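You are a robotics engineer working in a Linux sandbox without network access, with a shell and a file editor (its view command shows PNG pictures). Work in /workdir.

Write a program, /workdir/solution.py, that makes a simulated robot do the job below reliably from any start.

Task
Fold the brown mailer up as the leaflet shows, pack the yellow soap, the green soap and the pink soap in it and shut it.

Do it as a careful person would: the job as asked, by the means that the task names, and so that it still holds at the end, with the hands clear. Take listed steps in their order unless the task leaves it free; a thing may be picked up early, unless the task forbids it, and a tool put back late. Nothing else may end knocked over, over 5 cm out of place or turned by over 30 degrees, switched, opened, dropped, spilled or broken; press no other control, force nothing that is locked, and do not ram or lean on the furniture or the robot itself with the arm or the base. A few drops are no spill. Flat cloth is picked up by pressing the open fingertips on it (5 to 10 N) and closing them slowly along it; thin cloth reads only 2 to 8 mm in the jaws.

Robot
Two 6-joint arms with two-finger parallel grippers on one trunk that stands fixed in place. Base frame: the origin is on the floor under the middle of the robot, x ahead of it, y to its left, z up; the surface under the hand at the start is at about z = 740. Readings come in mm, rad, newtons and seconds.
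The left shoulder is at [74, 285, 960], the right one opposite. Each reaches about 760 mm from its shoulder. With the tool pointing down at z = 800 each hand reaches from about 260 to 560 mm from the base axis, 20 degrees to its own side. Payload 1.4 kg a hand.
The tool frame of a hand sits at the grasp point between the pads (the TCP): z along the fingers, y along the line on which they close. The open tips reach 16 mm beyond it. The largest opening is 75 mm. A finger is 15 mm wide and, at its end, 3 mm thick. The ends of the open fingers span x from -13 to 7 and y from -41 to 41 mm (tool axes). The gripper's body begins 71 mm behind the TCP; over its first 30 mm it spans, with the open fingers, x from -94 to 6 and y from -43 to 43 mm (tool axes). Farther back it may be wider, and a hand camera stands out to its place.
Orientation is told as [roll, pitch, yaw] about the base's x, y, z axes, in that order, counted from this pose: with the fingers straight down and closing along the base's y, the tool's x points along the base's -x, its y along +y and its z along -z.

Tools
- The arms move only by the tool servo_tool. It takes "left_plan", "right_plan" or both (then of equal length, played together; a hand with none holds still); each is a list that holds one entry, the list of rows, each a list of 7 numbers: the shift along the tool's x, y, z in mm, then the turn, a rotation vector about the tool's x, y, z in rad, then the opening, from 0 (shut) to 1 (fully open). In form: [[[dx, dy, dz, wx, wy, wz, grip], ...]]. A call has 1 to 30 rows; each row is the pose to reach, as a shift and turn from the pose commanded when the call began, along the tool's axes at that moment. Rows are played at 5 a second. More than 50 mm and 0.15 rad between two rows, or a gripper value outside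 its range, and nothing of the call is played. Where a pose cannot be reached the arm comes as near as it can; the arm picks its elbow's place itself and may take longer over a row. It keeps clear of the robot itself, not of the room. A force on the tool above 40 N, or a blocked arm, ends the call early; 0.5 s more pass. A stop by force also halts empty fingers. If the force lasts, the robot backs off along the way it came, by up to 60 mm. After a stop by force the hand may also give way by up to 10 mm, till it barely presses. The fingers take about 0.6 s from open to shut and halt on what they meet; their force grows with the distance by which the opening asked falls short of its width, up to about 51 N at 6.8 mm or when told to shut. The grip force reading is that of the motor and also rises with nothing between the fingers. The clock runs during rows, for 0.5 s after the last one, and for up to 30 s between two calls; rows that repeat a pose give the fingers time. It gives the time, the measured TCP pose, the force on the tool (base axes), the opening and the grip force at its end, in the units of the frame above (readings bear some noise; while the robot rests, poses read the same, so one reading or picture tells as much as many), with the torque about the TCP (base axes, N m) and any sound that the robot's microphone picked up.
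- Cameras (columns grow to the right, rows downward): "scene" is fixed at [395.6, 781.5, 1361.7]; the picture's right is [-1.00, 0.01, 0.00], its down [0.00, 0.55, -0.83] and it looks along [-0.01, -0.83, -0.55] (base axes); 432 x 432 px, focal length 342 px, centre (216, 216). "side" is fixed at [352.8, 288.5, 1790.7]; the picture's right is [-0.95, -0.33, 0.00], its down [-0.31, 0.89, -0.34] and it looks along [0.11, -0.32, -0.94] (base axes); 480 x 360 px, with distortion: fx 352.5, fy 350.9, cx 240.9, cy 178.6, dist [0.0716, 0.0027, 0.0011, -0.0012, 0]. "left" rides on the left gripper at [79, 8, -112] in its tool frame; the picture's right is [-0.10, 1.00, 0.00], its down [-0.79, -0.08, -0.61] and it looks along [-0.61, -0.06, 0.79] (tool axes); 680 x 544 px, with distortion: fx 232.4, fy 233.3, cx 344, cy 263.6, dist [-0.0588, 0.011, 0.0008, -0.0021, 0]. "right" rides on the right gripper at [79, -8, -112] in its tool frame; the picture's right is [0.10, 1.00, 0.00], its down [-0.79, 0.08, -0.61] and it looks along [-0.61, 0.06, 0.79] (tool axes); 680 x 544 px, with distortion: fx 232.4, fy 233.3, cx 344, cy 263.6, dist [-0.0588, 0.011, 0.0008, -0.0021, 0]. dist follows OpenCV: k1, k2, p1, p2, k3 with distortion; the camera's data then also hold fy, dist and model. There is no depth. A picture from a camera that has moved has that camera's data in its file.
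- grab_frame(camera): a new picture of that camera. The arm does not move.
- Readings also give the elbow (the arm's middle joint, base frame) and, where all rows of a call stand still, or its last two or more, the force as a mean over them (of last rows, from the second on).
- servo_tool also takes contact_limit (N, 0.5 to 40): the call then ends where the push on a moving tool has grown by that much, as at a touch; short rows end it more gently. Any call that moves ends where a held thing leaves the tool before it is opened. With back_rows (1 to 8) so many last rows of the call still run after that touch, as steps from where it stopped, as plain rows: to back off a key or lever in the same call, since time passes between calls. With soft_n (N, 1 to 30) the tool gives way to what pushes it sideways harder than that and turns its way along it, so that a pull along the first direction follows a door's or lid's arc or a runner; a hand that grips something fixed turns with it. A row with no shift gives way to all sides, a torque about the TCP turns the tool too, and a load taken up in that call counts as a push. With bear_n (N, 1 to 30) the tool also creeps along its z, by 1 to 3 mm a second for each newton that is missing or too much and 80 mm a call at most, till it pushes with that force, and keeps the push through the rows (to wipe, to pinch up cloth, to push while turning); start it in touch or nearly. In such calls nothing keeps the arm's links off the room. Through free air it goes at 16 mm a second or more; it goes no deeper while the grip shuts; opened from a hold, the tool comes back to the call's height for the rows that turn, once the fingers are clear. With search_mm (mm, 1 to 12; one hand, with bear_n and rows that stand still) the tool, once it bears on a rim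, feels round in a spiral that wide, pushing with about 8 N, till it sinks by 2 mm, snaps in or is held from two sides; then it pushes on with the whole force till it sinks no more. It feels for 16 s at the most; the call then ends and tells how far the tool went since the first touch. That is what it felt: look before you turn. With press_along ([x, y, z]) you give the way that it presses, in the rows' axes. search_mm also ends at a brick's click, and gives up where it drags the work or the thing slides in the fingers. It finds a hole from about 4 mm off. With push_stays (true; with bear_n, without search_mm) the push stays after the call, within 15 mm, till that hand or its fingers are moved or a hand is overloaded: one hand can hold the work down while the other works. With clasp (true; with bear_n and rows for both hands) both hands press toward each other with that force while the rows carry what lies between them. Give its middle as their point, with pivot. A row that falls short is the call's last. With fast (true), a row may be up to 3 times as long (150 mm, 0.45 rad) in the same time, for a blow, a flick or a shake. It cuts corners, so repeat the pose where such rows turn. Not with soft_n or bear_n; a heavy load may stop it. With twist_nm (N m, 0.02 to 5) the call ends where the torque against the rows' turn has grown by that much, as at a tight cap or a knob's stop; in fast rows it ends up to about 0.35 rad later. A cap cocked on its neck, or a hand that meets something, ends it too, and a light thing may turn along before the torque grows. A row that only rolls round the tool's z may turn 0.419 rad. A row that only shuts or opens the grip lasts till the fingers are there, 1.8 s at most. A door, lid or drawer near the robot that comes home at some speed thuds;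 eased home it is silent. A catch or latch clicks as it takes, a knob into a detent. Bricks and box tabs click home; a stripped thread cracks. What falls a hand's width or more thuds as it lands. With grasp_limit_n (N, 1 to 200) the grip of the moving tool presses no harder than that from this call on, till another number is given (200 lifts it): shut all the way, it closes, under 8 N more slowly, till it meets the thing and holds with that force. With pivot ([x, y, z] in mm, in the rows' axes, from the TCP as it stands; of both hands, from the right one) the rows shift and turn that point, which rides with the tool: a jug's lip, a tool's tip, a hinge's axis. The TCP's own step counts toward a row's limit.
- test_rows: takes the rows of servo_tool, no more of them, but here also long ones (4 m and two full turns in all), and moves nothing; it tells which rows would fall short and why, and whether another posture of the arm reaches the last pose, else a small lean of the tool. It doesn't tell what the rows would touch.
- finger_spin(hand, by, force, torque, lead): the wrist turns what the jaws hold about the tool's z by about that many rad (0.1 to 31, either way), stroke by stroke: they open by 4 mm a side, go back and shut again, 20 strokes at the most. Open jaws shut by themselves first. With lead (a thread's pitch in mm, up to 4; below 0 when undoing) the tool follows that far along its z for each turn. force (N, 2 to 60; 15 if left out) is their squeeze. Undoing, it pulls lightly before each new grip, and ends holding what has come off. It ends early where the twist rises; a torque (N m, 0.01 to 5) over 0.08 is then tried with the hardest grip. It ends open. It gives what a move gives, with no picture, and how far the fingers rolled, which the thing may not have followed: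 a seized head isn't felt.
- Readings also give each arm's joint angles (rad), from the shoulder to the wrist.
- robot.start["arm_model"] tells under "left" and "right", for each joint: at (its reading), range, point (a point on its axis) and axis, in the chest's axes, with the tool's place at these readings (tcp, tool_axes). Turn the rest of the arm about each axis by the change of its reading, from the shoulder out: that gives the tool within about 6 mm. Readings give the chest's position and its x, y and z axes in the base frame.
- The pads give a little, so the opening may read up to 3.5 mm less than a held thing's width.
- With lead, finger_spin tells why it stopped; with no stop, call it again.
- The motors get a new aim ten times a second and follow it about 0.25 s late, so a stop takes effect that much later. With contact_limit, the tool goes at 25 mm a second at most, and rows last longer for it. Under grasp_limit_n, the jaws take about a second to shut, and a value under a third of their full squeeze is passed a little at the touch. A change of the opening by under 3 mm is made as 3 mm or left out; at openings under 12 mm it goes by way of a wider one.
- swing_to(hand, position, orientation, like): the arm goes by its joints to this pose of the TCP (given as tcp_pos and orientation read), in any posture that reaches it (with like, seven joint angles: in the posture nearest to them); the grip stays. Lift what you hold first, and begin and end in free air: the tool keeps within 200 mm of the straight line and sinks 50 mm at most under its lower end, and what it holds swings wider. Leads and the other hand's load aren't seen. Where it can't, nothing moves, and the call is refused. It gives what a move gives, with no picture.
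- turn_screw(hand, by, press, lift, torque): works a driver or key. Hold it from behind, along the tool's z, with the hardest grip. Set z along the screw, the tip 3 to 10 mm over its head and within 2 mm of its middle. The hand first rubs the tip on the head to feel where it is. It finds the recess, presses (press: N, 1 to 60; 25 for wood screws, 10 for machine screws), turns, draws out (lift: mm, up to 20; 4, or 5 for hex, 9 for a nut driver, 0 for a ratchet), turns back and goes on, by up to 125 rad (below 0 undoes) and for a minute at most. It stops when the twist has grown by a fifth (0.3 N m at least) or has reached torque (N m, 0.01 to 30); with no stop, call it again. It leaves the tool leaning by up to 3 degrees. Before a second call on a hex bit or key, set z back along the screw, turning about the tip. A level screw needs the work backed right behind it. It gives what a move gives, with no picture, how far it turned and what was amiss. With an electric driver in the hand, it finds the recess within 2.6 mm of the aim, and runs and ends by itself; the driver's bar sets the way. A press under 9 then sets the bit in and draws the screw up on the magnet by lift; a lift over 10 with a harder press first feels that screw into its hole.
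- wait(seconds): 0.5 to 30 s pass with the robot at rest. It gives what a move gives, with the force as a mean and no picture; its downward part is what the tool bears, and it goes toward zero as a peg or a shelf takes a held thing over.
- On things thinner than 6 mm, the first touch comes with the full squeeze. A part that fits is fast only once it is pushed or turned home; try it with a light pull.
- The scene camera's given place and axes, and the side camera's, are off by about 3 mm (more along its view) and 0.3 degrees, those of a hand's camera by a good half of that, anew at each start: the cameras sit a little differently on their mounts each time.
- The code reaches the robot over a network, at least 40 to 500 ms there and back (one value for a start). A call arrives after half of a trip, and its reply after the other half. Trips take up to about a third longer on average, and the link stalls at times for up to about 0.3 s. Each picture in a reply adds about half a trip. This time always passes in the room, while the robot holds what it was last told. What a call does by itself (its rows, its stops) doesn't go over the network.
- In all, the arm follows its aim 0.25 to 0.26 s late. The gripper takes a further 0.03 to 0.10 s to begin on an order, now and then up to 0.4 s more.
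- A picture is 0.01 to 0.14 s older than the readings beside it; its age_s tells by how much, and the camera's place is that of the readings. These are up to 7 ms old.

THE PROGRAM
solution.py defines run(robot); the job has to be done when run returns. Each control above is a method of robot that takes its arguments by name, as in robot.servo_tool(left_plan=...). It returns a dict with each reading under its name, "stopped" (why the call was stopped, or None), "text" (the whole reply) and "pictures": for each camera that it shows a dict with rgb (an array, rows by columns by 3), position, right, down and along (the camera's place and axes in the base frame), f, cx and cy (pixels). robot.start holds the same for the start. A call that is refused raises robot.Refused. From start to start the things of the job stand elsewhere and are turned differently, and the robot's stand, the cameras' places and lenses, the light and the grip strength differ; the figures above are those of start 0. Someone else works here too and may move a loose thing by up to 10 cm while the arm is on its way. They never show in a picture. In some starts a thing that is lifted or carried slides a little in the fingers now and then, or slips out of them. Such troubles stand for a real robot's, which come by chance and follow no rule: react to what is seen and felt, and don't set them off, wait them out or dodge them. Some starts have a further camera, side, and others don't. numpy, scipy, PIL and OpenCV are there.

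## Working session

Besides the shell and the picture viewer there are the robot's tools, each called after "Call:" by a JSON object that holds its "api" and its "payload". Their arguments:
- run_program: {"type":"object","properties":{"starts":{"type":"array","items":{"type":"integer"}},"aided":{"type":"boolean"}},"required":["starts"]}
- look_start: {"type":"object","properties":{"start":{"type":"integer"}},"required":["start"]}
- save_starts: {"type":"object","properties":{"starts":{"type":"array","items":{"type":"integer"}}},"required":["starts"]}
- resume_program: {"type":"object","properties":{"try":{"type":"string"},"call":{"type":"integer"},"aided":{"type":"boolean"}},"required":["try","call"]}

Start 0 reads:
time_s: 0.0
left_tcp_pos: [273.3, 30.6, 985.0]
left_orientation: [0.0, -0.011, -0.009]
left_wrist_force: [-0.5, 0.1, -0.4]
left_ft_torque: [-0.01, -0.04, 0.03]
left_gripper_width: 74.9
left_grip_force: 0.0
left_joint angles: [0.813, 0.387, 0.0, 1.339, 1.408, 1.578, 0.803]
left_elbow: [142.1, 213.1, 1204.0]
right_tcp_pos: [338.5, -204.5, 953.6]
right_orientation: [0.007, -0.005, 0.009]
right_wrist_force: [-0.7, 0.1, -0.2]
right_ft_torque: [0.02, -0.01, 0.0]
right_gripper_width: 74.9
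right_grip_force: 0.0
right_joint angles: [0.286, 0.243, 0.0, 1.656, 1.236, 1.566, 0.278]
right_elbow: [140.0, -275.9, 1215.9]
chest position: [-0.1, 0.1, 960.0]
chest axes: [[1.0, 0.0, 0.0], [0.0, 1.0, 0.0], [0.0, 0.0, 1.0]]
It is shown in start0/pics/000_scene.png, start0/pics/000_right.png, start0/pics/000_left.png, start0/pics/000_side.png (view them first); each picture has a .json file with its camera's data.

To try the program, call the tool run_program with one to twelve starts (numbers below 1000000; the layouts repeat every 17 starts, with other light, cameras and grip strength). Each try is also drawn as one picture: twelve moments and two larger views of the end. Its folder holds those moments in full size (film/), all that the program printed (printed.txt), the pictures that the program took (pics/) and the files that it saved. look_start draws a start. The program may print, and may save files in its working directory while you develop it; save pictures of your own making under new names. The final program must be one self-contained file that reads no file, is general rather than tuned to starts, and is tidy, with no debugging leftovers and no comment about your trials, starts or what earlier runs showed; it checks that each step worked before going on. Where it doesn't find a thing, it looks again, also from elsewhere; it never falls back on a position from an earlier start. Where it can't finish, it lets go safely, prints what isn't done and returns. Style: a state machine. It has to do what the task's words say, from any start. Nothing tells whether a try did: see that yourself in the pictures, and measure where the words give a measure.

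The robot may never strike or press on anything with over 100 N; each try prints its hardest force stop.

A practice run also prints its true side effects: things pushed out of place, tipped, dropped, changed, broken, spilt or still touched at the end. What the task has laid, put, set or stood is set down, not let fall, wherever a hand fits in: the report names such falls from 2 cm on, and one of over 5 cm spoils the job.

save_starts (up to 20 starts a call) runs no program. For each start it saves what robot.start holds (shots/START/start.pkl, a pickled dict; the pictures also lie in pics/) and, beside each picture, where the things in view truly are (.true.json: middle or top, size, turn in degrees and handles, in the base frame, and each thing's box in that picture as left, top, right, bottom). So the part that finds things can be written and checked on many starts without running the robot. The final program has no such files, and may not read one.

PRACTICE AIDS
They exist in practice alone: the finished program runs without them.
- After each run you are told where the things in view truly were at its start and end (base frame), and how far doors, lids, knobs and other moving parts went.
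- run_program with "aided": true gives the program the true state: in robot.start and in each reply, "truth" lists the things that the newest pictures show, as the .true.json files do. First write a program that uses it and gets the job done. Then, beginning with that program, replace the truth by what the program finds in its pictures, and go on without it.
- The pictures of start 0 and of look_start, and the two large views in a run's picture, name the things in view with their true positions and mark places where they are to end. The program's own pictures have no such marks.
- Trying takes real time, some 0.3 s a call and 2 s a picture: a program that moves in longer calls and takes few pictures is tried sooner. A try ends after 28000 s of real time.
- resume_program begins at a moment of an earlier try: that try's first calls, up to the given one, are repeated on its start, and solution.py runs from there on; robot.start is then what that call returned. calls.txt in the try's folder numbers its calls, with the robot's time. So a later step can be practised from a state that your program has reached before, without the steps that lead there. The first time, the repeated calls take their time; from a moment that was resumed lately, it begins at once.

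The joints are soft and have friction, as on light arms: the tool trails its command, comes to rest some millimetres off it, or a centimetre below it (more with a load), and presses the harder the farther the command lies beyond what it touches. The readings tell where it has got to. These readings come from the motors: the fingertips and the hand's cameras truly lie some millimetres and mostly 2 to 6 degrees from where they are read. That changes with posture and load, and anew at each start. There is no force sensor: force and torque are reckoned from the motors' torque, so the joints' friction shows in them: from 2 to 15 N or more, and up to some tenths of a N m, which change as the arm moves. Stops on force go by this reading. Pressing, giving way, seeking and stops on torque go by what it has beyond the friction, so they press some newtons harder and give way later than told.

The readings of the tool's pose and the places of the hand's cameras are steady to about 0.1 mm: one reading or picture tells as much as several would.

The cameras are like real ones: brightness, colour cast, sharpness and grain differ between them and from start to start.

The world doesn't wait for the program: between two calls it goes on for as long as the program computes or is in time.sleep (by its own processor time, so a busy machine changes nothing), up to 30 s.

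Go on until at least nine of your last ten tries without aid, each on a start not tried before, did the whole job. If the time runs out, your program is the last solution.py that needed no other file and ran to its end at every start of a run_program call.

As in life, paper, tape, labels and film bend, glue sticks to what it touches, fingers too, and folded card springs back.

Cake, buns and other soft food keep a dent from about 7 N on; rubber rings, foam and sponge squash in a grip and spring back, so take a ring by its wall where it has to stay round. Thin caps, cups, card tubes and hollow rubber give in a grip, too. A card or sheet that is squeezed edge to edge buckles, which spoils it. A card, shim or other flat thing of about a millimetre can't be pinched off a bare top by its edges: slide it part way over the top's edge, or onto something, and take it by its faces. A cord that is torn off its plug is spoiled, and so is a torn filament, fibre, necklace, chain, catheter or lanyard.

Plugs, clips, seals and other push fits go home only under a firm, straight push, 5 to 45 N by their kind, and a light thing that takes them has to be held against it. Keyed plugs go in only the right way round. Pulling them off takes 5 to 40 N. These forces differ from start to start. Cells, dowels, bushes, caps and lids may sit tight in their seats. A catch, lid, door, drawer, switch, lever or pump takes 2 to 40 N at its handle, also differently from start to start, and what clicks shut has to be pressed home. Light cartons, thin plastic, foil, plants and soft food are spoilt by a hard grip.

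```bash
cd /workdir; ls -laR . | head -50; nproc; free -g; python3 -V; pip list 2>/dev/null | head -50
```

```text
.:
total 16
drwxr-xr-x  4 agent agent 4096 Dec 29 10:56 .
drwxr-xr-x 22 root  root  4096 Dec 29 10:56 ..
drwxr-xr-x  2 agent agent 4096 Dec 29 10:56 pics
drwxr-xr-x  3 agent agent 4096 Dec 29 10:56 start0

./pics:
total 8
drwxr-xr-x 2 agent agent 4096 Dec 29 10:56 .
drwxr-xr-x 4 agent agent 4096 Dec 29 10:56 ..

./start0:
total 12
drwxr-xr-x 3 agent agent 4096 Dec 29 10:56 .
drwxr-xr-x 4 agent agent 4096 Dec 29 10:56 ..
drwxr-xr-x 2 agent agent 4096 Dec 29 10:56 pics

./start0/pics:
total 1504
drwxr-xr-x 2 agent agent   4096 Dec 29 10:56 .
drwxr-xr-x 3 agent agent   4096 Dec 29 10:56 ..
-rw-r--r-- 1 agent agent    272 Jan  1  1970 000_left.json
-rw-r--r-- 1 agent agent 446931 Jan  1  1970 000_left.png
-rw-r--r-- 1 agent agent    274 Jan  1  1970 000_right.json
-rw-r--r-- 1 agent agent 479780 Jan  1  1970 000_right.png
-rw-r--r-- 1 agent agent    190 Jan  1  1970 000_scene.json
-rw-r--r-- 1 agent agent 318974 Jan  1  1970 000_scene.png
-rw-r--r-- 1 agent agent    275 Jan  1  1970 000_side.json
-rw-r--r-- 1 agent agent 258761 Jan  1  1970 000_side.png
2
               total        used        free      shared  buff/cache   available
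Mem:               3           0           3           0           0           3
Swap:              0           0           0
Python 3.13.15
```

View /workdir/start0/pics/000_scene.png

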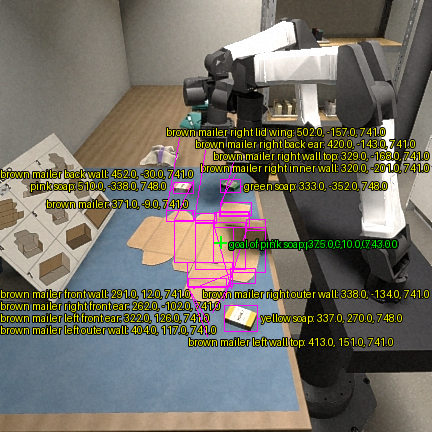

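View /workdir/start0/pics/000_right.png

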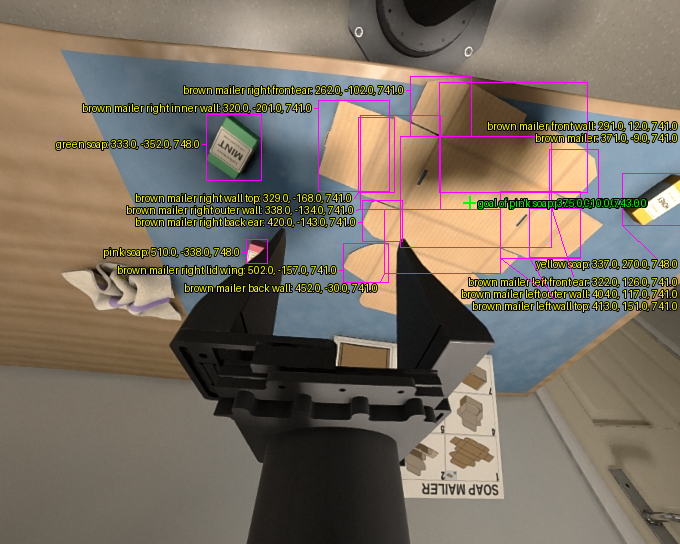

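View /workdir/start0/pics/000_left.png

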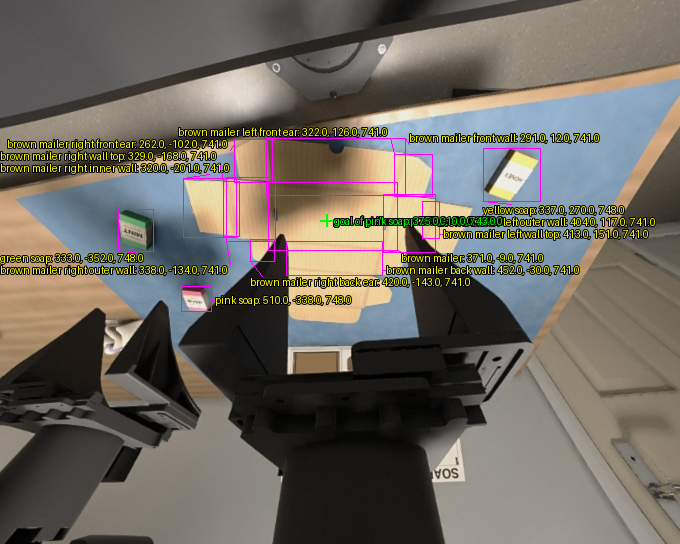

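View /workdir/start0/pics/000_side.png

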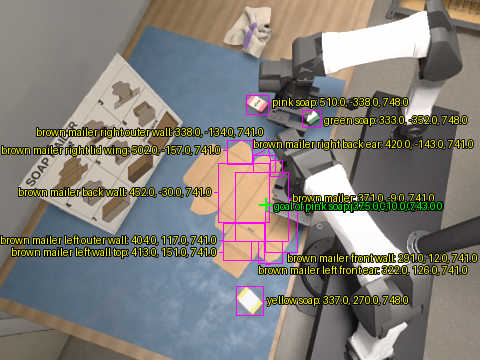

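Call:
{"api": "save_starts", "payload": {"starts": [0,1,2,3,4,5,6,7,8,9,10,11,12,13,14,15,16]}}

```text
shots/0: start.pkl, pics/000_scene.true.json, pics/000_right.true.json, pics/000_left.true.json, pics/000_side.true.json
shots/1: start.pkl, pics/000_scene.true.json, pics/000_right.true.json, pics/000_left.true.json, pics/000_side.true.json
shots/2: start.pkl, pics/000_scene.true.json, pics/000_right.true.json, pics/000_left.true.json, pics/000_side.true.json
shots/3: start.pkl, pics/000_scene.true.json, pics/000_right.true.json, pics/000_left.true.json, pics/000_side.true.json
shots/4: start.pkl, pics/000_scene.true.json, pics/000_right.true.json, pics/000_left.true.json, pics/000_side.true.json
shots/5: start.pkl, pics/000_scene.true.json, pics/000_right.true.json, pics/000_left.true.json, pics/000_side.true.json
shots/6: start.pkl, pics/000_scene.true.json, pics/000_right.true.json, pics/000_left.true.json, pics/000_side.true.json
shots/7: start.pkl, pics/000_scene.true.json, pics/000_right.true.json, pics/000_left.true.json, pics/000_side.true.json
shots/8: start.pkl, pics/000_scene.true.json, pics/000_right.true.json, pics/000_left.true.json, pics/000_side.true.json
shots/9: start.pkl, pics/000_scene.true.json, pics/000_right.true.json, pics/000_left.true.json, pics/000_side.true.json
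shots/10: start.pkl, pics/000_scene.true.json, pics/000_right.true.json, pics/000_left.true.json, pics/000_side.true.json
shots/11: start.pkl, pics/000_scene.true.json, pics/000_right.true.json, pics/000_left.true.json, pics/000_side.true.json
shots/12: start.pkl, pics/000_scene.true.json, pics/000_right.true.json, pics/000_left.true.json, pics/000_side.true.json
shots/13: start.pkl, pics/000_scene.true.json, pics/000_right.true.json, pics/000_left.true.json, pics/000_side.true.json
shots/14: start.pkl, pics/000_scene.true.json, pics/000_right.true.json, pics/000_left.true.json, pics/000_side.true.json
shots/15: start.pkl, pics/000_scene.true.json, pics/000_right.true.json, pics/000_left.true.json, pics/000_side.true.json
shots/16: start.pkl, pics/000_scene.true.json, pics/000_right.true.json, pics/000_left.true.json, pics/000_side.true.json
```

```bash
cd /workdir; ls -R shots | head -40; cat start0/pics/*.json; python3 -c "
import numpy, scipy, cv2, PIL; print(numpy.__version__, scipy.__version__, cv2.__version__, PIL.__version__)"; python3 -c "import matplotlib; print(matplotlib.__version__)"; python3 -c "import mujoco"; which gcc g++
```

```text
shots:
0
1
10
11
12
13
14
15
16
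2
3
4
5
6
7
8
9

shots/0:
pics
start.pkl

shots/0/pics:
000_left.json
000_left.png
000_left.true.json
000_right.json
000_right.png
000_right.true.json
000_scene.json
000_scene.png
000_scene.true.json
000_side.json
000_side.png
000_side.true.json

shots/1:
pics
start.pkl
{"position": [193.2, 40.2, 1097.4], "right": [0.1061, 0.9943, 0.0007], "down": [0.779, -0.0835, 0.6214], "along": [0.618, -0.0654, -0.7835], "f": 232.4, "cx": 344.0, "cy": 263.6, "fy": 233.3, "dist": [-0.0588, 0.011, 0.0008, -0.0021, 0], "model": "radial", "age_s": 0.026}{"position": [258.6, -213.9, 1065.0], "right": [-0.107, 0.9943, 0.0057], "down": [0.7821, 0.0807, 0.6178], "along": [0.6138, 0.0705, -0.7863], "f": 232.4, "cx": 344.0, "cy": 263.6, "fy": 233.3, "dist": [-0.0588, 0.011, 0.0008, -0.0021, 0], "model": "radial", "age_s": 0.018}{"position": [395.6, 781.5, 1361.7], "right": [-1.0, 0.0084, 0.0], "down": [0.0046, 0.552, -0.8338], "along": [-0.007, -0.8338, -0.552], "f": 342.5, "cx": 216.0, "cy": 216.0, "age_s": 0.043}{"position": [352.8, 288.5, 1790.7], "right": [-0.9454, -0.3258, 0.0], "down": [-0.3067, 0.8901, -0.3371], "along": [0.1098, -0.3187, -0.9415], "f": 352.5, "cx": 240.9, "cy": 178.6, "fy": 350.9, "dist": [0.0716, 0.0027, 0.0011, -0.0012, 0], "model": "radial", "age_s": 0.048}2.3.5 1.16.1 4.12.0 12.3.0Traceback (most recent call last):
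  File "<string>", line 1, in <module>
    import matplotlib; print(matplotlib.__version__)
    ^^^^^^^^^^^^^^^^^
ModuleNotFoundError: No module named 'matplotlib'
which: no gcc in (/usr/local/sbin:/usr/local/bin:/usr/sbin:/usr/bin:/sbin:/bin)
which: no g++ in (/usr/local/sbin:/usr/local/bin:/usr/sbin:/usr/bin:/sbin:/bin)
```

```bash
cd /workdir; cat shots/0/pics/000_side.true.json; echo; python3 -c "
import pickle
d=pickle.load(open('shots/0/start.pkl','rb'))
for k,v in d.items():
    if k=='pictures':
        for c,p in v.items(): print(c,{a:(b.shape if hasattr(b,'shape') and a=='rgb' else b) for a,b in p.items()})
    else: print(k,':',v)
"
```

```text
{"time_s": 0.0, "things": [{"name": "brown mailer", "centre": [371.0, -9.0, 741.0], "size": [196.0, 103.0, 3.0], "yaw": -105.0, "tilt": 0, "foot_top_z": [740.0, 743.0], "box": [235, 172, 288, 241]}, {"name": "yellow soap", "centre": [337.0, 270.0, 748.0], "size": [42.0, 64.0, 17.0], "yaw": -115.0, "tilt": 0, "foot_top_z": [740.0, 757.0], "box": [236, 286, 263, 315]}, {"name": "brown mailer inside", "top": [375.0, -10.0, 743.0], "size": [152.0, 76.0], "yaw": -105.0}, {"name": "green soap", "centre": [333.0, -352.0, 748.0], "size": [42.0, 64.0, 17.0], "yaw": -125.0, "tilt": 0, "foot_top_z": [740.0, 757.0], "box": [302, 110, 320, 127]}, {"name": "pink soap", "centre": [510.0, -338.0, 748.0], "size": [42.0, 64.0, 17.0], "yaw": -106.0, "tilt": 0, "foot_top_z": [740.0, 757.0], "box": [246, 95, 268, 114]}, {"name": "brown mailer right inner wall", "centre": [320.0, -201.0, 741.0], "handles": [[315.0, -224.0, 741.0]], "moves": "turns", "axis": [-0.97, 0.26, 0.0], "pivot": [328.0, -171.0, 741.0], "now": -0.0, "shut_open": [90.0, 0.0]}, {"name": "brown mailer right wall top", "centre": [329.0, -168.0, 741.0], "moves": "turns",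 "axis": [-0.97, 0.26, 0.0], "pivot": [330.0, -165.0, 741.0], "now": -0.0, "shut_open": [90.0, 0.0]}, {"name": "brown mailer right outer wall", "centre": [338.0, -134.0, 741.0], "moves": "turns", "axis": [-0.97, 0.26, 0.0], "pivot": [346.0, -104.0, 741.0], "now": -0.0, "shut_open": [90.0, 0.0], "box": [270, 160, 282, 176]}, {"name": "brown mailer right back ear", "centre": [420.0, -143.0, 741.0], "handles": [[412.0, -159.0, 741.0]], "moves": "turns", "axis": [-0.97, 0.26, 0.0], "pivot": [428.0, -122.0, 741.0], "now": 0.0, "shut_open": [90.0, 0.0], "box": [253, 155, 275, 172]}, {"name": "brown mailer front wall", "centre": [291.0, 12.0, 741.0], "moves": "turns", "axis": [0.26, 0.97, 0.0], "pivot": [321.0, 4.0, 741.0], "now": 0.0, "shut_open": [90.0, 0.0], "box": [265, 205, 297, 252]}, {"name": "brown mailer right front ear", "centre": [262.0, -102.0, 741.0], "handles": [[262.0, -119.0, 741.0]], "moves": "turns", "axis": [-0.97, 0.26, 0.0], "pivot": [266.0, -79.0, 741.0], "now": -0.0, "shut_open": [90.0, 0.0]}, {"name": "brown mailer left front ear", "centre": [322.0, 126.0, 741.0], "handles": [[330.0, 141.0, 741.0]], "moves": "turns", "axis": [0.97, -0.26, 0.0], "pivot": [315.0, 104.0, 741.0], "now": -0.0, "shut_open": [90.0, 0.0], "box": [258, 241, 282, 263]}, {"name": "brown mailer right lid wing", "centre": [502.0, -157.0, 741.0], "handles": [[506.0, -182.0, 741.0]], "moves": "turns", "axis": [-0.97, 0.26, 0.0], "pivot": [506.0, -134.0, 741.0], "now": 0.0, "shut_open": [90.0, 0.0], "box": [227, 140, 252, 164]}, {"name": "brown mailer left outer wall", "centre": [404.0, 117.0, 741.0], "moves": "turns", "axis": [0.97, -0.26, 0.0], "pivot": [396.0, 86.0, 741.0], "now": -0.0, "shut_open": [90.0, 0.0], "box": [223, 223, 264, 260]}, {"name": "brown mailer back wall", "centre":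 [452.0, -30.0, 741.0], "moves": "turns", "axis": [-0.26, -0.97, 0.0], "pivot": [421.0, -22.0, 741.0], "now": -0.0, "shut_open": [90.0, 0.0], "box": [218, 163, 269, 222]}, {"name": "brown mailer left wall top", "centre": [413.0, 151.0, 741.0], "moves": "turns", "axis": [0.97, -0.26, 0.0], "pivot": [412.0, 147.0, 741.0], "now": -0.0, "shut_open": [90.0, 0.0], "box": [223, 241, 251, 260]}]}
stopped : None
text : time_s: 0.0
left_tcp_pos: [273.3, 30.6, 985.0]
left_orientation: [0.0, -0.011, -0.009]
left_wrist_force: [-0.5, 0.1, -0.4]
left_ft_torque: [-0.01, -0.04, 0.03]
left_gripper_width: 74.9
left_grip_force: 0.0
left_joint angles: [0.813, 0.387, 0.0, 1.339, 1.408, 1.578, 0.803]
left_elbow: [142.1, 213.1, 1204.0]
right_tcp_pos: [338.5, -204.5, 953.6]
right_orientation: [0.007, -0.005, 0.009]
right_wrist_force: [-0.7, 0.1, -0.2]
right_ft_torque: [0.02, -0.01, 0.0]
right_gripper_width: 74.9
right_grip_force: 0.0
right_joint angles: [0.286, 0.243, 0.0, 1.656, 1.236, 1.566, 0.278]
right_elbow: [140.0, -275.9, 1215.9]
chest position: [-0.1, 0.1, 960.0]
chest axes: [[1.0, 0.0, 0.0], [0.0, 1.0, 0.0], [0.0, 0.0, 1.0]]
time_s : 0.0
left_tcp_pos : [273.3, 30.6, 985.0]
left_orientation : [0.0, -0.011, -0.009]
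left_wrist_force : [-0.5, 0.1, -0.4]
left_ft_torque : [-0.01, -0.04, 0.03]
left_gripper_width : 74.9
left_grip_force : 0.0
left_joint angles : [0.813, 0.387, 0.0, 1.339, 1.408, 1.578, 0.803]
left_elbow : [142.1, 213.1, 1204.0]
right_tcp_pos : [338.5, -204.5, 953.6]
right_orientation : [0.007, -0.005, 0.009]
right_wrist_force : [-0.7, 0.1, -0.2]
right_ft_torque : [0.02, -0.01, 0.0]
right_gripper_width : 74.9
right_grip_force : 0.0
right_joint angles : [0.286, 0.243, 0.0, 1.656, 1.236, 1.566, 0.278]
right_elbow : [140.0, -275.9, 1215.9]
chest position : [-0.1, 0.1, 960.0]
chest axes : [[1.0, 0.0, 0.0], [0.0, 1.0, 0.0], [0.0, 0.0, 1.0]]
scene {'position': array([ 395.6,  781.5, 1361.7]), 'right': array([-1.    ,  0.0084,  0.    ]), 'down': array([ 0.0046,  0.552 , -0.8338]), 'along': array([-0.007 , -0.8338, -0.552 ]), 'f': 342.5, 'cx': 216.0, 'cy': 216.0, 'age_s': 0.043, 'rgb': (432, 432, 3)}
right {'position': array([ 258.6, -213.9, 1065. ]), 'right': array([-0.107 ,  0.9943,  0.0057]), 'down': array([0.7821, 0.0807, 0.6178]), 'along': array([ 0.6138,  0.0705, -0.7863]), 'f': 232.4, 'cx': 344.0, 'cy': 263.6, 'fy': 233.3, 'dist': array([-0.0588,  0.011 ,  0.0008, -0.0021,  0.    ]), 'model': 'radial', 'age_s': 0.018, 'rgb': (544, 680, 3)}
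left {'position': array([ 193.2,   40.2, 1097.4]), 'right': array([1.061e-01, 9.943e-01, 7.000e-04]), 'down': array([ 0.779 , -0.0835,  0.6214]), 'along': array([ 0.618 , -0.0654, -0.7835]), 'f': 232.4, 'cx': 344.0, 'cy': 263.6, 'fy': 233.3, 'dist': array([-0.0588,  0.011 ,  0.0008, -0.0021,  0.    ]), 'model': 'radial', 'age_s': 0.026, 'rgb': (544, 680, 3)}
side {'position': array([ 352.8,  288.5, 1790.7]), 'right': array([-0.9454, -0.3258,  0.    ]), 'down': array([-0.3067,  0.8901, -0.3371]), 'along': array([ 0.1098, -0.3187, -0.9415]), 'f': 352.5, 'cx': 240.9, 'cy': 178.6, 'fy': 350.9, 'dist': array([ 0.0716,  0.0027,  0.0011, -0.0012,  0.    ]), 'model': 'radial', 'age_s': 0.048, 'rgb': (360, 480, 3)}
arm_model : {'left': {'at': [0.81263, 0.38746, 0.0, 1.33849, 1.40848, 1.57848, 0.80355], 'range': [[-2.58309, 3.01942], [-1.53589, 2.05949], [0.0, 0.0], [0.03491, 3.05433], [-1.53589, 1.53589], [0.03491, 3.10669], [-2.05949, 2.05949]], 'point': [[60.0, 300.0, -40.9], [73.7, 285.5, 0.0], [73.7, 285.5, 0.0], [142.3, 213.0, 244.4], [315.2, 30.5, 265.8], [342.7, 1.5, 192.1], [315.9, 30.2, 156.5]], 'axis': [[0.0, 0.0, -1.0], [0.7261, 0.6876, 0.0], [0.0, 0.0, 0.0], [0.7261, 0.6876, 0.0], [0.7261, 0.6876, 0.0], [0.6876, -0.726, 0.0071], [-0.0104, -0.0001, 0.9999]], 'slides': [False, False, False, False, False, False, False], 'tcp': [273.3, 30.6, 25.1], 'tool_axes': [[-0.9999, 0.009, -0.0104], [0.009, 1.0, 0.0002], [0.0104, 0.0001, -0.9999]]}, 'right': {'at': [0.28676, 0.24243, 0.0, 1.65632, 1.23569, 1.56573, 0.27751], 'range': [[-2.58309, 3.01942], [-1.53589, 2.05949], [0.0, 0.0], [0.03491, 3.05433], [-1.53589, 1.53589], [0.03491, 3.10669], [-2.05949, 2.05949]], 'point': [[60.0, -300.0, -40.9], [79.2, -294.3, 0.0], [79.2, -294.3, 0.0], [139.9, -276.4, 256.3], [381.0, -205.3,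 234.2], [419.4, -194.0, 160.5], [381.7, -205.0, 124.9]], 'axis': [[0.0, 0.0, 1.0], [-0.2828, 0.9592, 0.0], [0.0, 0.0, 0.0], [-0.2828, 0.9592, 0.0], [-0.2828, 0.9592, 0.0], [-0.9591, -0.2828, -0.0071], [0.0054, 0.0068, -1.0]], 'slides': [False, False, False, False, False, False, False], 'tcp': [338.4, -204.5, -6.4], 'tool_axes': [[-0.9999, -0.0093, -0.0055], [-0.0094, 0.9999, 0.0067], [0.0054, 0.0068, -1.0]]}}
```

```bash
cd /workdir; mkdir -p tmp; cat > tools.py <<'EOF'
import json,glob,pickle,numpy as np,cv2
from PIL import Image
def montage(imgs,cols,scale=1.0):
    h=max(i.shape[0] for i in imgs);w=max(i.shape[1] for i in imgs)
    rows=(len(imgs)+cols-1)//cols
    M=np.zeros((rows*h,cols*w,3),np.uint8)
    for k,i in enumerate(imgs):
        M[(k//cols)*h:(k//cols)*h+i.shape[0],(k%cols)*w:(k%cols)*w+i.shape[1]]=i[...,:3]
    if scale!=1: M=cv2.resize(M,None,fx=scale,fy=scale,interpolation=cv2.INTER_AREA if scale<1 else cv2.INTER_CUBIC)
    return M
def save(p,i): Image.fromarray(i).save(p)
def load(p): return np.array(Image.open(p).convert('RGB'))
def start(s): return pickle.load(open(f'/workdir/shots/{s}/start.pkl','rb'))
def truth(s):
    T={}
    for f in glob.glob(f'/workdir/shots/{s}/pics/*.true.json'):
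        for t in json.load(open(f))['things']: T[t['name']]=t
    return T
EOF
python3 -c "
from tools import *
for s in range(17):
    T=truth(s); d=start(s)
    print(s,list(d['pictures']), d['left_tcp_pos'], d['right_tcp_pos'], d['chest position'],d['pictures']['scene']['position'])
    for n in ['brown mailer','brown mailer inside','yellow soap','green soap','pink soap']:
        if n in T: print('   ',n,T[n].get('centre',T[n].get('top')),T[n]['size'],T[n]['yaw'])
    print('   other',[n for n in T if 'mailer' not in n and 'soap' not in n])
names=set()
for s in range(17): names|=set(truth(s))
print(sorted(names))
save('tmp/m.png',montage([start(s)['pictures']['scene']['rgb'] for s in range(12)],4))
"
```

```text
0 ['scene', 'right', 'left', 'side'] [273.3, 30.6, 985.0] [338.5, -204.5, 953.6] [-0.1, 0.1, 960.0] [ 395.6  781.5 1361.7]
    brown mailer [371.0, -9.0, 741.0] [196.0, 103.0, 3.0] -105.0
    brown mailer inside [375.0, -10.0, 743.0] [152.0, 76.0] -105.0
    yellow soap [337.0, 270.0, 748.0] [42.0, 64.0, 17.0] -115.0
    green soap [333.0, -352.0, 748.0] [42.0, 64.0, 17.0] -125.0
    pink soap [510.0, -338.0, 748.0] [42.0, 64.0, 17.0] -106.0
   other []
1 ['scene', 'right', 'left', 'side'] [332.6, 212.5, 954.0] [266.1, -69.0, 979.5] [0.2, 0.0, 959.9] [ 406.8  605.9 1690.6]
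    brown mailer [419.0, 148.0, 741.0] [196.0, 103.0, 3.0] -117.0
    brown mailer inside [422.0, 146.0, 743.0] [152.0, 76.0] -117.0
    yellow soap [396.0, 376.0, 748.0] [42.0, 64.0, 17.0] -61.0
    green soap [367.0, -260.0, 748.0] [42.0, 64.0, 17.0] -99.0
    pink soap [479.0, -274.0, 748.0] [42.0, 64.0, 17.0] -76.0
   other []
2 ['scene', 'right', 'left', 'side'] [327.3, 77.4, 953.5] [358.1, -167.8, 954.2] [-0.2, -0.0, 960.0] [ 287.1  767.4 1406.8]
    brown mailer [351.0, 33.0, 741.0] [196.0, 103.0, 3.0] -31.0
    brown mailer inside [353.0, 37.0, 743.0] [152.0, 76.0] -31.0
    yellow soap [360.0, 331.0, 748.0] [42.0, 64.0, 17.0] -57.0
    green soap [288.0, -320.0, 748.0] [42.0, 64.0, 17.0] -102.0
    pink soap [408.0, -302.0, 748.0] [42.0, 64.0, 17.0] -82.0
   other []
3 ['scene', 'right', 'left', 'side'] [274.6, 10.2, 953.9] [350.2, -266.7, 953.8] [-0.0, 0.0, 959.9] [ 138.8  686.2 1343.9]
    brown mailer [288.0, -18.0, 741.0] [196.0, 103.0, 3.0] -116.0
    brown mailer inside [292.0, -20.0, 743.0] [152.0, 76.0] -116.0
    yellow soap [309.0, 285.0, 748.0] [42.0, 64.0, 17.0] -110.0
    green soap [285.0, -373.0, 748.0] [42.0, 64.0, 17.0] -63.0
    pink soap [374.0, -386.0, 748.0] [42.0, 64.0, 17.0] -96.0
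   other []
4 ['scene', 'right', 'left', 'side'] [275.0, 10.4, 953.8] [281.0, -277.5, 1028.8] [0.1, -0.2, 959.9] [ 366.9  750.  1408.3]
    brown mailer [277.0, -58.0, 741.0] [196.0, 103.0, 3.0] -83.0
    brown mailer inside [281.0, -58.0, 743.0] [152.0, 76.0] -83.0
    yellow soap [287.0, 269.0, 748.0] [42.0, 64.0, 17.0] -57.0
    green soap [298.0, -376.0, 748.0] [42.0, 64.0, 17.0] -102.0
    pink soap [384.0, -331.0, 748.0] [42.0, 64.0, 17.0] -85.0
   other []
5 ['scene', 'right', 'left', 'side'] [274.2, 19.1, 981.4] [378.9, -280.3, 952.9] [0.1, 0.2, 960.1] [ 101.9  717.5 1358. ]
    brown mailer [263.0, -22.0, 741.0] [196.0, 103.0, 3.0] -121.0
    brown mailer inside [267.0, -24.0, 743.0] [152.0, 76.0] -121.0
    yellow soap [278.0, 307.0, 748.0] [42.0, 64.0, 17.0] -88.0
    green soap [280.0, -385.0, 748.0] [42.0, 64.0, 17.0] -86.0
    pink soap [427.0, -366.0, 748.0] [42.0, 64.0, 17.0] -97.0
   other []
6 ['scene', 'right', 'left', 'side'] [318.4, 100.0, 983.2] [361.9, -159.9, 954.2] [0.0, -0.1, 960.2] [ 186.2 -757.1 1384.3]
    brown mailer [323.0, 9.0, 741.0] [196.0, 103.0, 3.0] -113.0
    brown mailer inside [326.0, 8.0, 743.0] [152.0, 76.0] -113.0
    yellow soap [280.0, 376.0, 748.0] [42.0, 64.0, 17.0] -111.0
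    green soap [330.0, -333.0, 748.0] [42.0, 64.0, 17.0] -97.0
    pink soap [418.0, -302.0, 748.0] [42.0, 64.0, 17.0] -96.0
   other []
7 ['scene', 'right', 'left', 'side'] [233.4, 288.0, 807.8] [357.8, -167.0, 954.0] [0.2, 0.0, 960.0] [ 177.3  613.8 1511. ]
    brown mailer [463.0, 63.0, 741.0] [196.0, 103.0, 3.0] -137.0
    brown mailer inside [466.0, 60.0, 743.0] [152.0, 76.0] -137.0
    yellow soap [442.0, 397.0, 748.0] [42.0, 64.0, 17.0] -126.0
    green soap [432.0, -247.0, 748.0] [42.0, 64.0, 17.0] -78.0
    pink soap [572.0, -284.0, 748.0] [42.0, 64.0, 17.0] -69.0
   other []
8 ['scene', 'right', 'left', 'side'] [269.0, 58.2, 953.6] [323.6, -227.3, 992.9] [-0.1, -0.2, 959.9] [ 471.6  768.  1483. ]
    brown mailer [333.0, 6.0, 741.0] [196.0, 103.0, 3.0] -102.0
    brown mailer inside [337.0, 5.0, 743.0] [152.0, 76.0] -102.0
    yellow soap [281.0, 279.0, 748.0] [42.0, 64.0, 17.0] -118.0
    green soap [352.0, -381.0, 748.0] [42.0, 64.0, 17.0] -89.0
    pink soap [444.0, -380.0, 748.0] [42.0, 64.0, 17.0] -90.0
   other []
9 ['scene', 'right', 'left', 'side'] [301.1, 149.2, 994.1] [308.0, -129.4, 953.1] [0.2, 0.1, 959.9] [-106.1 -460.8 1919.3]
    brown mailer [350.0, 106.0, 741.0] [196.0, 103.0, 3.0] -87.0
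    brown mailer inside [354.0, 106.0, 743.0] [152.0, 76.0] -87.0
    yellow soap [371.0, 388.0, 748.0] [42.0, 64.0, 17.0] -77.0
    green soap [365.0, -268.0, 748.0] [42.0, 64.0, 17.0] -56.0
    pink soap [486.0, -237.0, 748.0] [42.0, 64.0, 17.0] -101.0
   other []
10 ['scene', 'right', 'left', 'side'] [310.4, 124.1, 953.8] [289.3, -166.8, 1019.9] [0.1, 0.1, 959.9] [  60.7 -665.5 1351.9]
    brown mailer [354.0, 63.0, 741.0] [196.0, 103.0, 3.0] -87.0
    brown mailer inside [358.0, 64.0, 743.0] [152.0, 76.0] -87.0
    yellow soap [370.0, 353.0, 748.0] [42.0, 64.0, 17.0] -60.0
    green soap [343.0, -305.0, 748.0] [42.0, 64.0, 17.0] -105.0
    pink soap [484.0, -317.0, 748.0] [42.0, 64.0, 17.0] -124.0
   other []
11 ['scene', 'right', 'left', 'side'] [299.9, 146.6, 997.3] [319.3, -100.1, 954.0] [-0.1, -0.0, 960.0] [ 291.   815.7 1424.2]
    brown mailer [416.0, 53.0, 741.0] [196.0, 103.0, 3.0] -83.0
    brown mailer inside [420.0, 53.0, 743.0] [152.0, 76.0] -83.0
    yellow soap [408.0, 406.0, 748.0] [42.0, 64.0, 17.0] -82.0
    green soap [389.0, -246.0, 748.0] [42.0, 64.0, 17.0] -68.0
    pink soap [575.0, -272.0, 748.0] [42.0, 64.0, 17.0] -53.0
   other []
12 ['scene', 'right', 'left', 'side'] [304.2, 141.6, 989.6] [260.8, -86.1, 1019.1] [-0.0, 0.1, 960.1] [  39.7  702.4 1430.1]
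    brown mailer [425.0, 59.0, 741.0] [196.0, 103.0, 3.0] -103.0
    brown mailer inside [429.0, 58.0, 743.0] [152.0, 76.0] -103.0
    yellow soap [376.0, 366.0, 748.0] [42.0, 64.0, 17.0] -65.0
    green soap [355.0, -225.0, 748.0] [42.0, 64.0, 17.0] -97.0
    pink soap [457.0, -294.0, 748.0] [42.0, 64.0, 17.0] -70.0
   other []
13 ['scene', 'right', 'left', 'side'] [267.6, 51.2, 954.1] [313.3, -241.2, 1019.8] [0.0, 0.0, 960.0] [ 139.8  734.4 1436.6]
    brown mailer [349.0, -48.0, 741.0] [196.0, 103.0, 3.0] -104.0
    brown mailer inside [353.0, -49.0, 743.0] [152.0, 76.0] -104.0
    yellow soap [343.0, 339.0, 748.0] [42.0, 64.0, 17.0] -55.0
    green soap [291.0, -331.0, 748.0] [42.0, 64.0, 17.0] -73.0
    pink soap [447.0, -318.0, 748.0] [42.0, 64.0, 17.0] -84.0
   other []
14 ['scene', 'right', 'left', 'side'] [303.3, 139.2, 977.4] [309.4, -125.0, 953.2] [0.0, -0.1, 960.1] [ 162.7  491.7 1669.5]
    brown mailer [309.0, 85.0, 741.0] [196.0, 103.0, 3.0] -119.0
    brown mailer inside [313.0, 83.0, 743.0] [152.0, 76.0] -119.0
    yellow soap [285.0, 348.0, 748.0] [42.0, 64.0, 17.0] -89.0
    green soap [315.0, -334.0, 748.0] [42.0, 64.0, 17.0] -58.0
    pink soap [459.0, -285.0, 748.0] [42.0, 64.0, 17.0] -89.0
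   other []
15 ['scene', 'right', 'left', 'side'] [309.8, 124.2, 953.1] [262.6, -75.2, 1002.1] [-0.1, 0.0, 959.8] [ 571.9 1194.8 1586.3]
    brown mailer [445.0, 104.0, 741.0] [196.0, 103.0, 3.0] -92.0
    brown mailer inside [449.0, 104.0, 743.0] [152.0, 76.0] -92.0
    yellow soap [416.0, 378.0, 748.0] [42.0, 64.0, 17.0] -80.0
    green soap [445.0, -236.0, 748.0] [42.0, 64.0, 17.0] -109.0
    pink soap [555.0, -274.0, 748.0] [42.0, 64.0, 17.0] -88.0
   other []
16 ['scene', 'right', 'left', 'side'] [273.4, 24.0, 952.8] [374.7, -269.2, 952.5] [-0.0, -0.1, 960.0] [ 185.3  382.2 1672.9]
    brown mailer [359.0, -43.0, 741.0] [196.0, 103.0, 3.0] -123.0
    brown mailer inside [362.0, -46.0, 743.0] [152.0, 76.0] -123.0
    yellow soap [337.0, 229.0, 748.0] [42.0, 64.0, 17.0] -89.0
    green soap [363.0, -437.0, 748.0] [42.0, 64.0, 17.0] -65.0
    pink soap [514.0, -383.0, 748.0] [42.0, 64.0, 17.0] -60.0
   other []
['brown mailer', 'brown mailer back wall', 'brown mailer front wall', 'brown mailer inside', 'brown mailer left back ear', 'brown mailer left front ear', 'brown mailer left inner wall', 'brown mailer left lid wing', 'brown mailer left outer wall', 'brown mailer left wall top', 'brown mailer lid', 'brown mailer right back ear', 'brown mailer right front ear', 'brown mailer right inner wall', 'brown mailer right lid wing', 'brown mailer right outer wall', 'brown mailer right wall top', 'brown mailer tuck flap', 'green soap', 'pink soap', 'yellow soap']
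```

View /workdir/tmp/m.png

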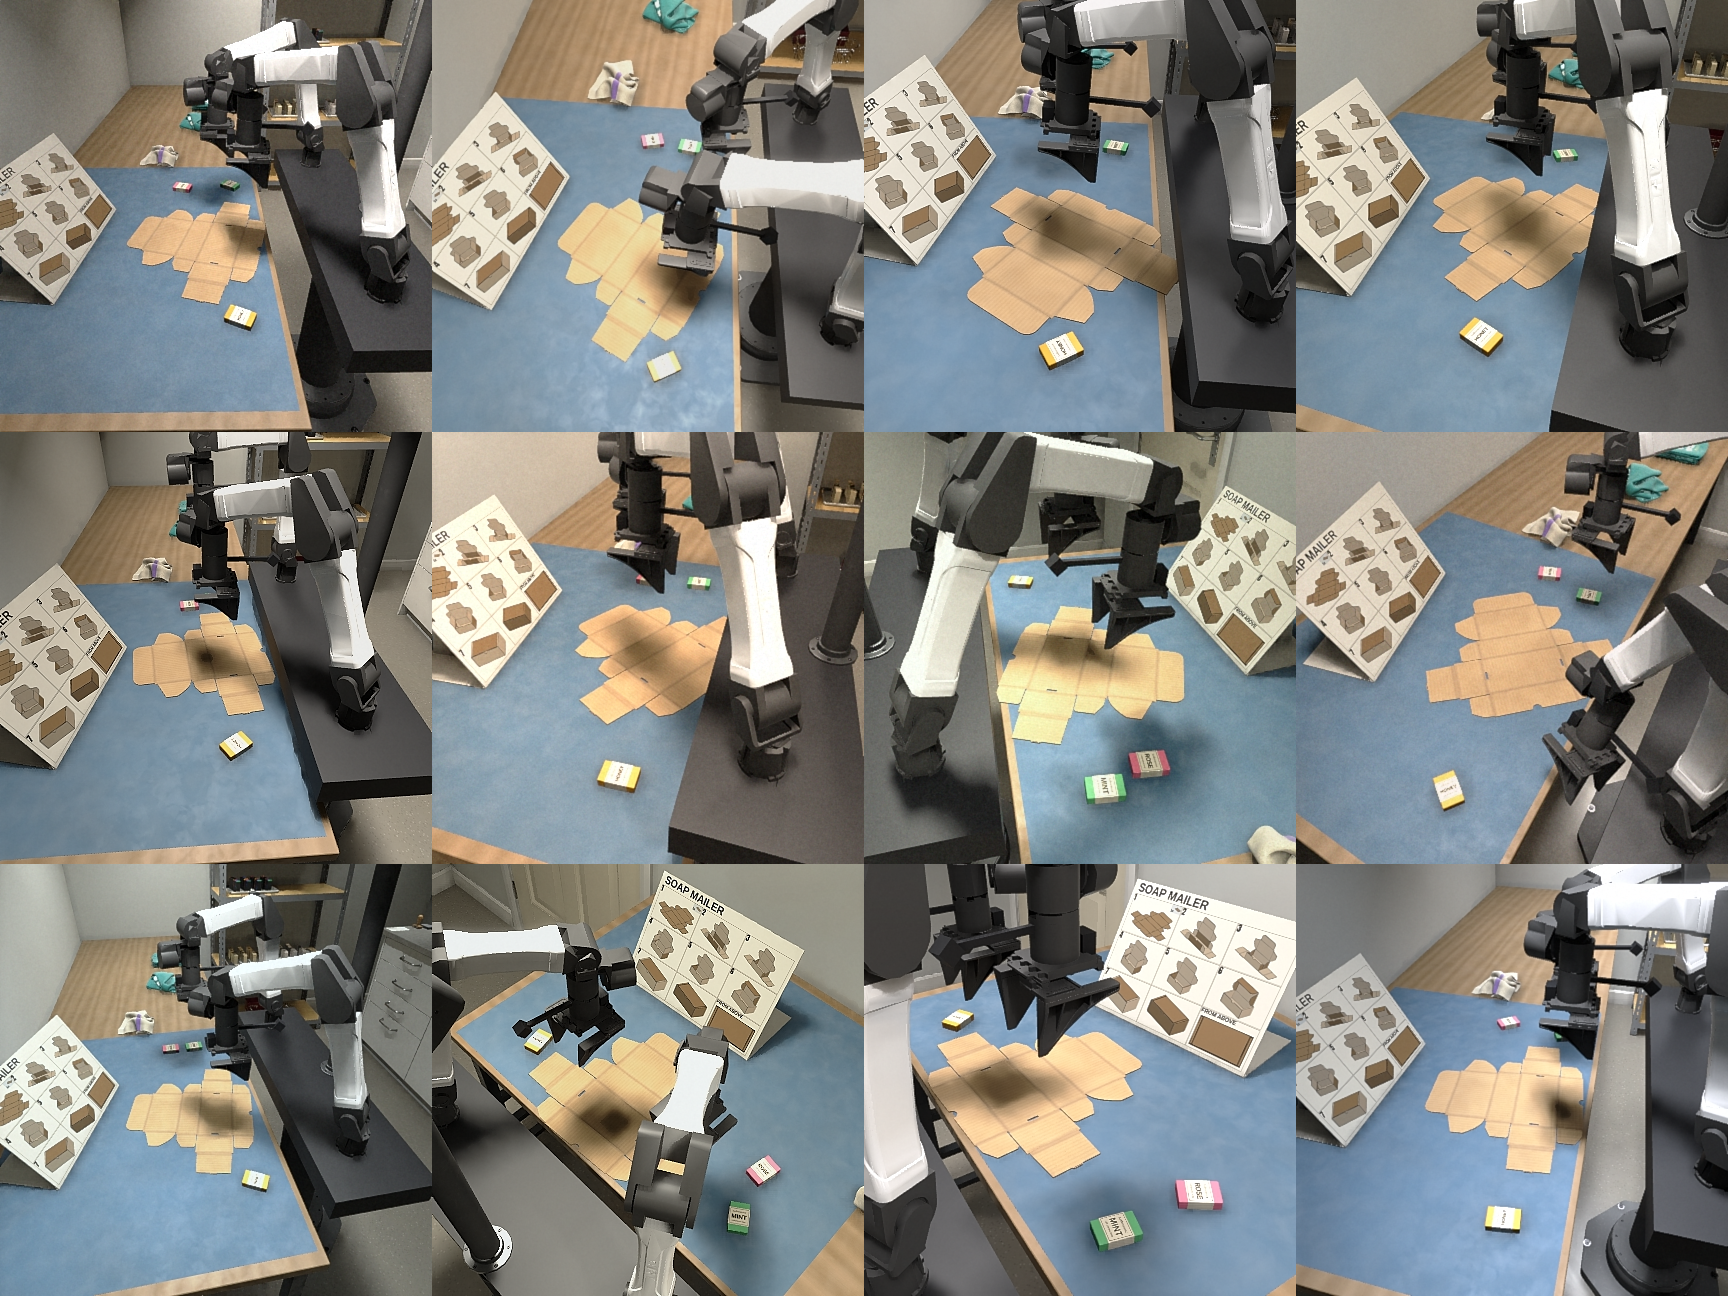

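```bash
cd /workdir; python3 -c "
from tools import *
a=start(10)['pictures']['scene']['rgb'][:230,200:]
b=start(9)['pictures']['scene']['rgb'][:220,190:400]
save('tmp/m.png',montage([a,b],2,4))
import collections
acc=collections.defaultdict(list)
for s in range(17):
    T=truth(s)
    m=T['brown mailer']; c=np.array(m['centre']); y=np.radians(m['yaw'])
    R=np.array([[np.cos(y),-np.sin(y),0],[np.sin(y),np.cos(y),0],[0,0,1]])
    for n,t in T.items():
        if 'pivot' in t:
            acc[n].append(np.r_[R.T@(np.array(t['centre'])-c),R.T@(np.array(t['pivot'])-c),R.T@np.array(t['axis']),R.T@(np.array(t.get('handles',[t['centre']])[0])-c),t['shut_open']])
        if n.endswith('inside'): acc[n].append(R.T@(np.array(t['top'])-c))
np.set_printoptions(precision=1,suppress=True,linewidth=200)
for n in sorted(acc): print(n.ljust(32),len(acc[n]),np.mean(acc[n],0))
"
```

```text
brown mailer back wall           16 [-0.2 83.4  0.  -0.2 51.7  0.   1.   0.   0.  -0.2 83.4  0.  90.   0. ]
brown mailer front wall          17 [  0.2 -82.6   0.    0.  -51.4   0.   -1.   -0.    0.    0.2 -82.6   0.   90.    0. ]
brown mailer inside              17 [0.  4.1 2. ]
brown mailer left back ear       13 [-117.9   81.4    0.   -95.2   83.6    0.    -0.     1.     0.  -134.7   77.6    0.    90.     0. ]
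brown mailer left front ear      17 [-117.3  -81.8    0.   -94.8  -83.8    0.    -0.     1.     0.  -134.2  -78.1    0.    90.     0. ]
brown mailer left inner wall     10 [-198.8   -0.2    0.  -168.2   -0.2    0.    -0.     1.     0.  -222.2   -0.2    0.    90.     0. ]
brown mailer left lid wing       2 [-110.2  164.6    0.   -86.7  162.9    0.    -0.     1.     0.  -132.7  174.2    0.    90.     0. ]
brown mailer left outer wall     16 [-130.    -0.1    0.   -98.4   -0.2    0.    -0.     1.     0.  -130.    -0.1    0.    90.     0. ]
brown mailer left wall top       15 [-165.    -0.4    0.  -161.3   -0.4    0.    -0.     1.     0.  -165.    -0.4    0.    90.     0. ]
brown mailer lid                 6 [ -0.3 164.6   0.   -0.3 114.9   0.    1.    0.    0.   -0.3 164.6   0.   90.    0. ]
brown mailer right back ear      10 [117.3  81.8   0.   94.7  84.2   0.    0.   -1.    0.  134.3  78.2   0.   90.    0. ]
brown mailer right front ear     13 [117.7 -81.2   0.   95.  -83.3   0.    0.   -1.    0.  134.6 -77.3   0.   90.    0. ]
brown mailer right inner wall    15 [198.7   0.6   0.  168.1   0.4   0.    0.   -1.    0.  222.2   0.6   0.   90.    0. ]
brown mailer right lid wing      7 [109.2 164.7   0.   86.3 163.    0.    0.   -1.    0.  132.2 174.7   0.   90.    0. ]
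brown mailer right outer wall    15 [129.9   0.4   0.   98.3   0.4   0.    0.   -1.    0.  129.9   0.4   0.   90.    0. ]
brown mailer right wall top      13 [164.9   0.4   0.  161.3   0.5   0.    0.   -1.    0.  164.9   0.4   0.   90.    0. ]
brown mailer tuck flap           2 [ -0.8 242.4   0.   -1.2 214.1   0.    1.    0.    0.   -1.2 262.2   0.   90.    0. ]
```

View /workdir/tmp/m.png

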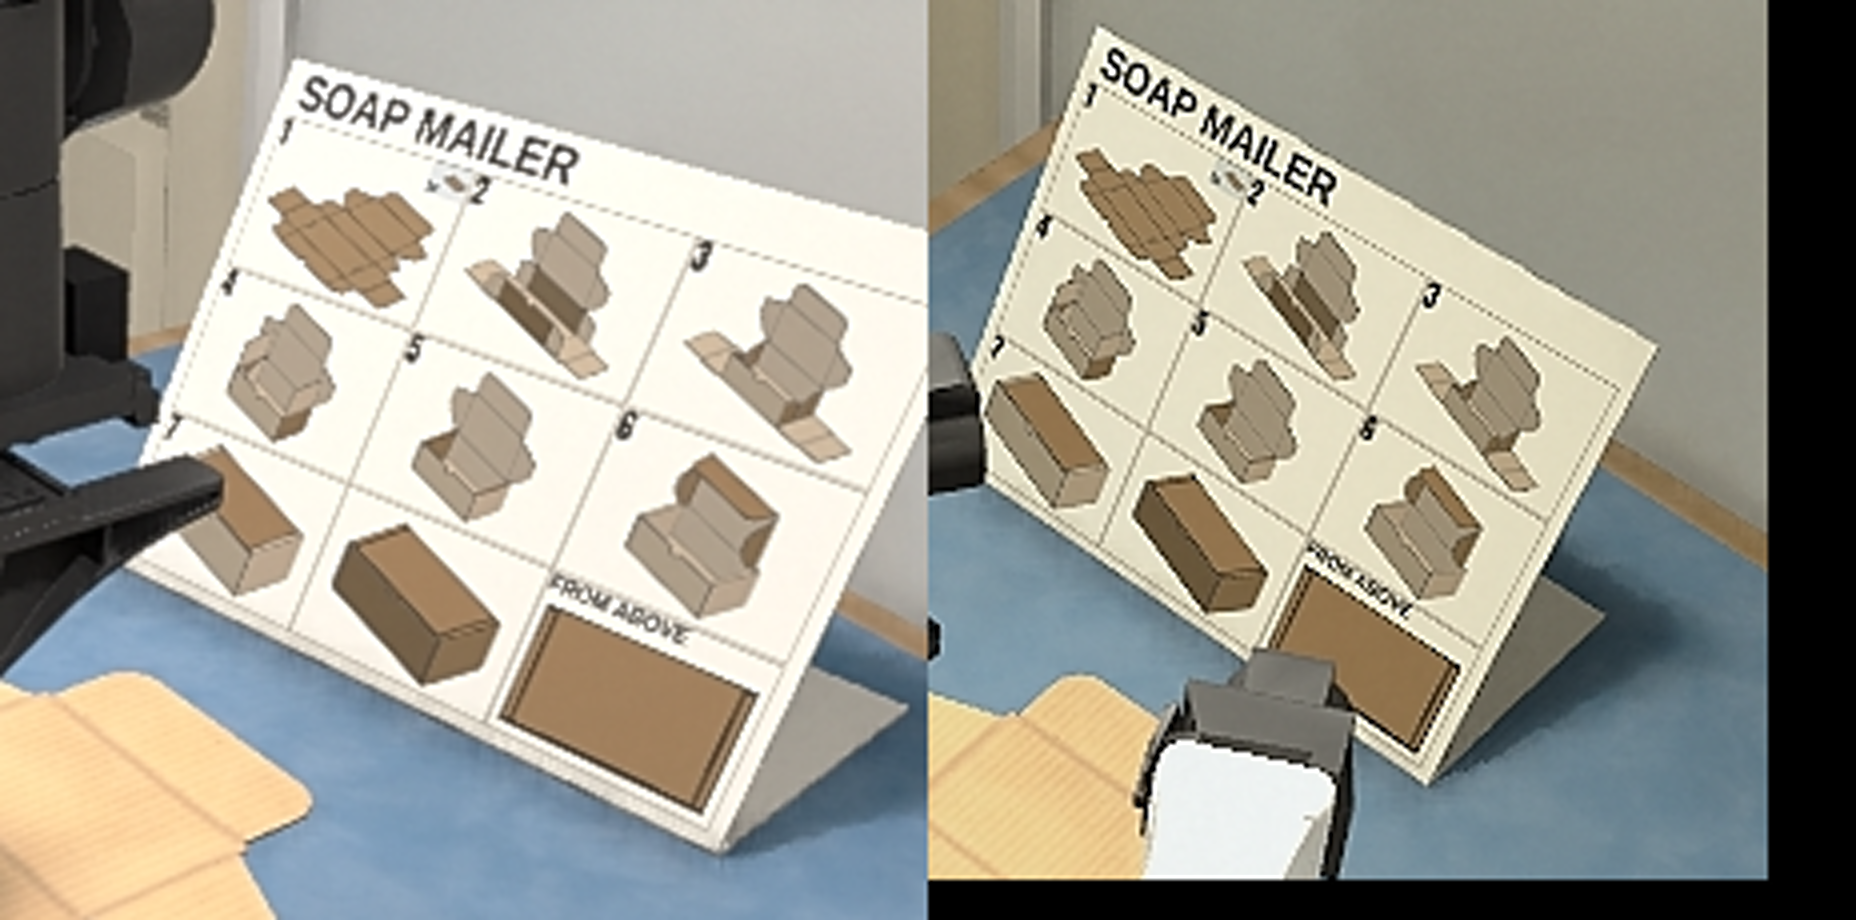

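```bash
cd /workdir; cat > solution.py <<'EOF'
import numpy as np, os, sys, time, json
def run(robot):
    print(os.getcwd(), os.listdir('.'), sys.version, [a for a in dir(robot) if not a.startswith('_')])
    print(os.path.exists('/workdir/tools.py'))
    print({k:v for k,v in robot.start.items() if k not in('pictures','arm_model','text')})
    t=time.time()
    r=robot.servo_tool(left_plan=[[[0,25,0,0,0,0,1],[0,50,0,0,0,0,1],[0,75,0,0,0,0,1],[0,100,0,0,0,0,1]]])
    print(time.time()-t, r.keys(), r['text'], r['pictures'].keys())
    print(r.get('truth'))
    t=time.time()
    r=robot.wait(seconds=1)
    print(time.time()-t, r.keys(), r['text'])
    print(r.get('truth'))
    t=time.time()
    r=robot.grab_frame(camera='scene')
    print(time.time()-t, r.keys(), r['text'])
    print(r.get('truth'))
    r=robot.test_rows(left_plan=[[[0,0,100,0,0,0,1],[-600,0,100,0,0,0,1]]])
    print(r)
    r=robot.swing_to(hand='left',position=[350,250,900],orientation=[0,0,0])
    print(r['text'])
    r=robot.wait(seconds=1); print(r['text'])
EOF
```

```text
(no output)
```

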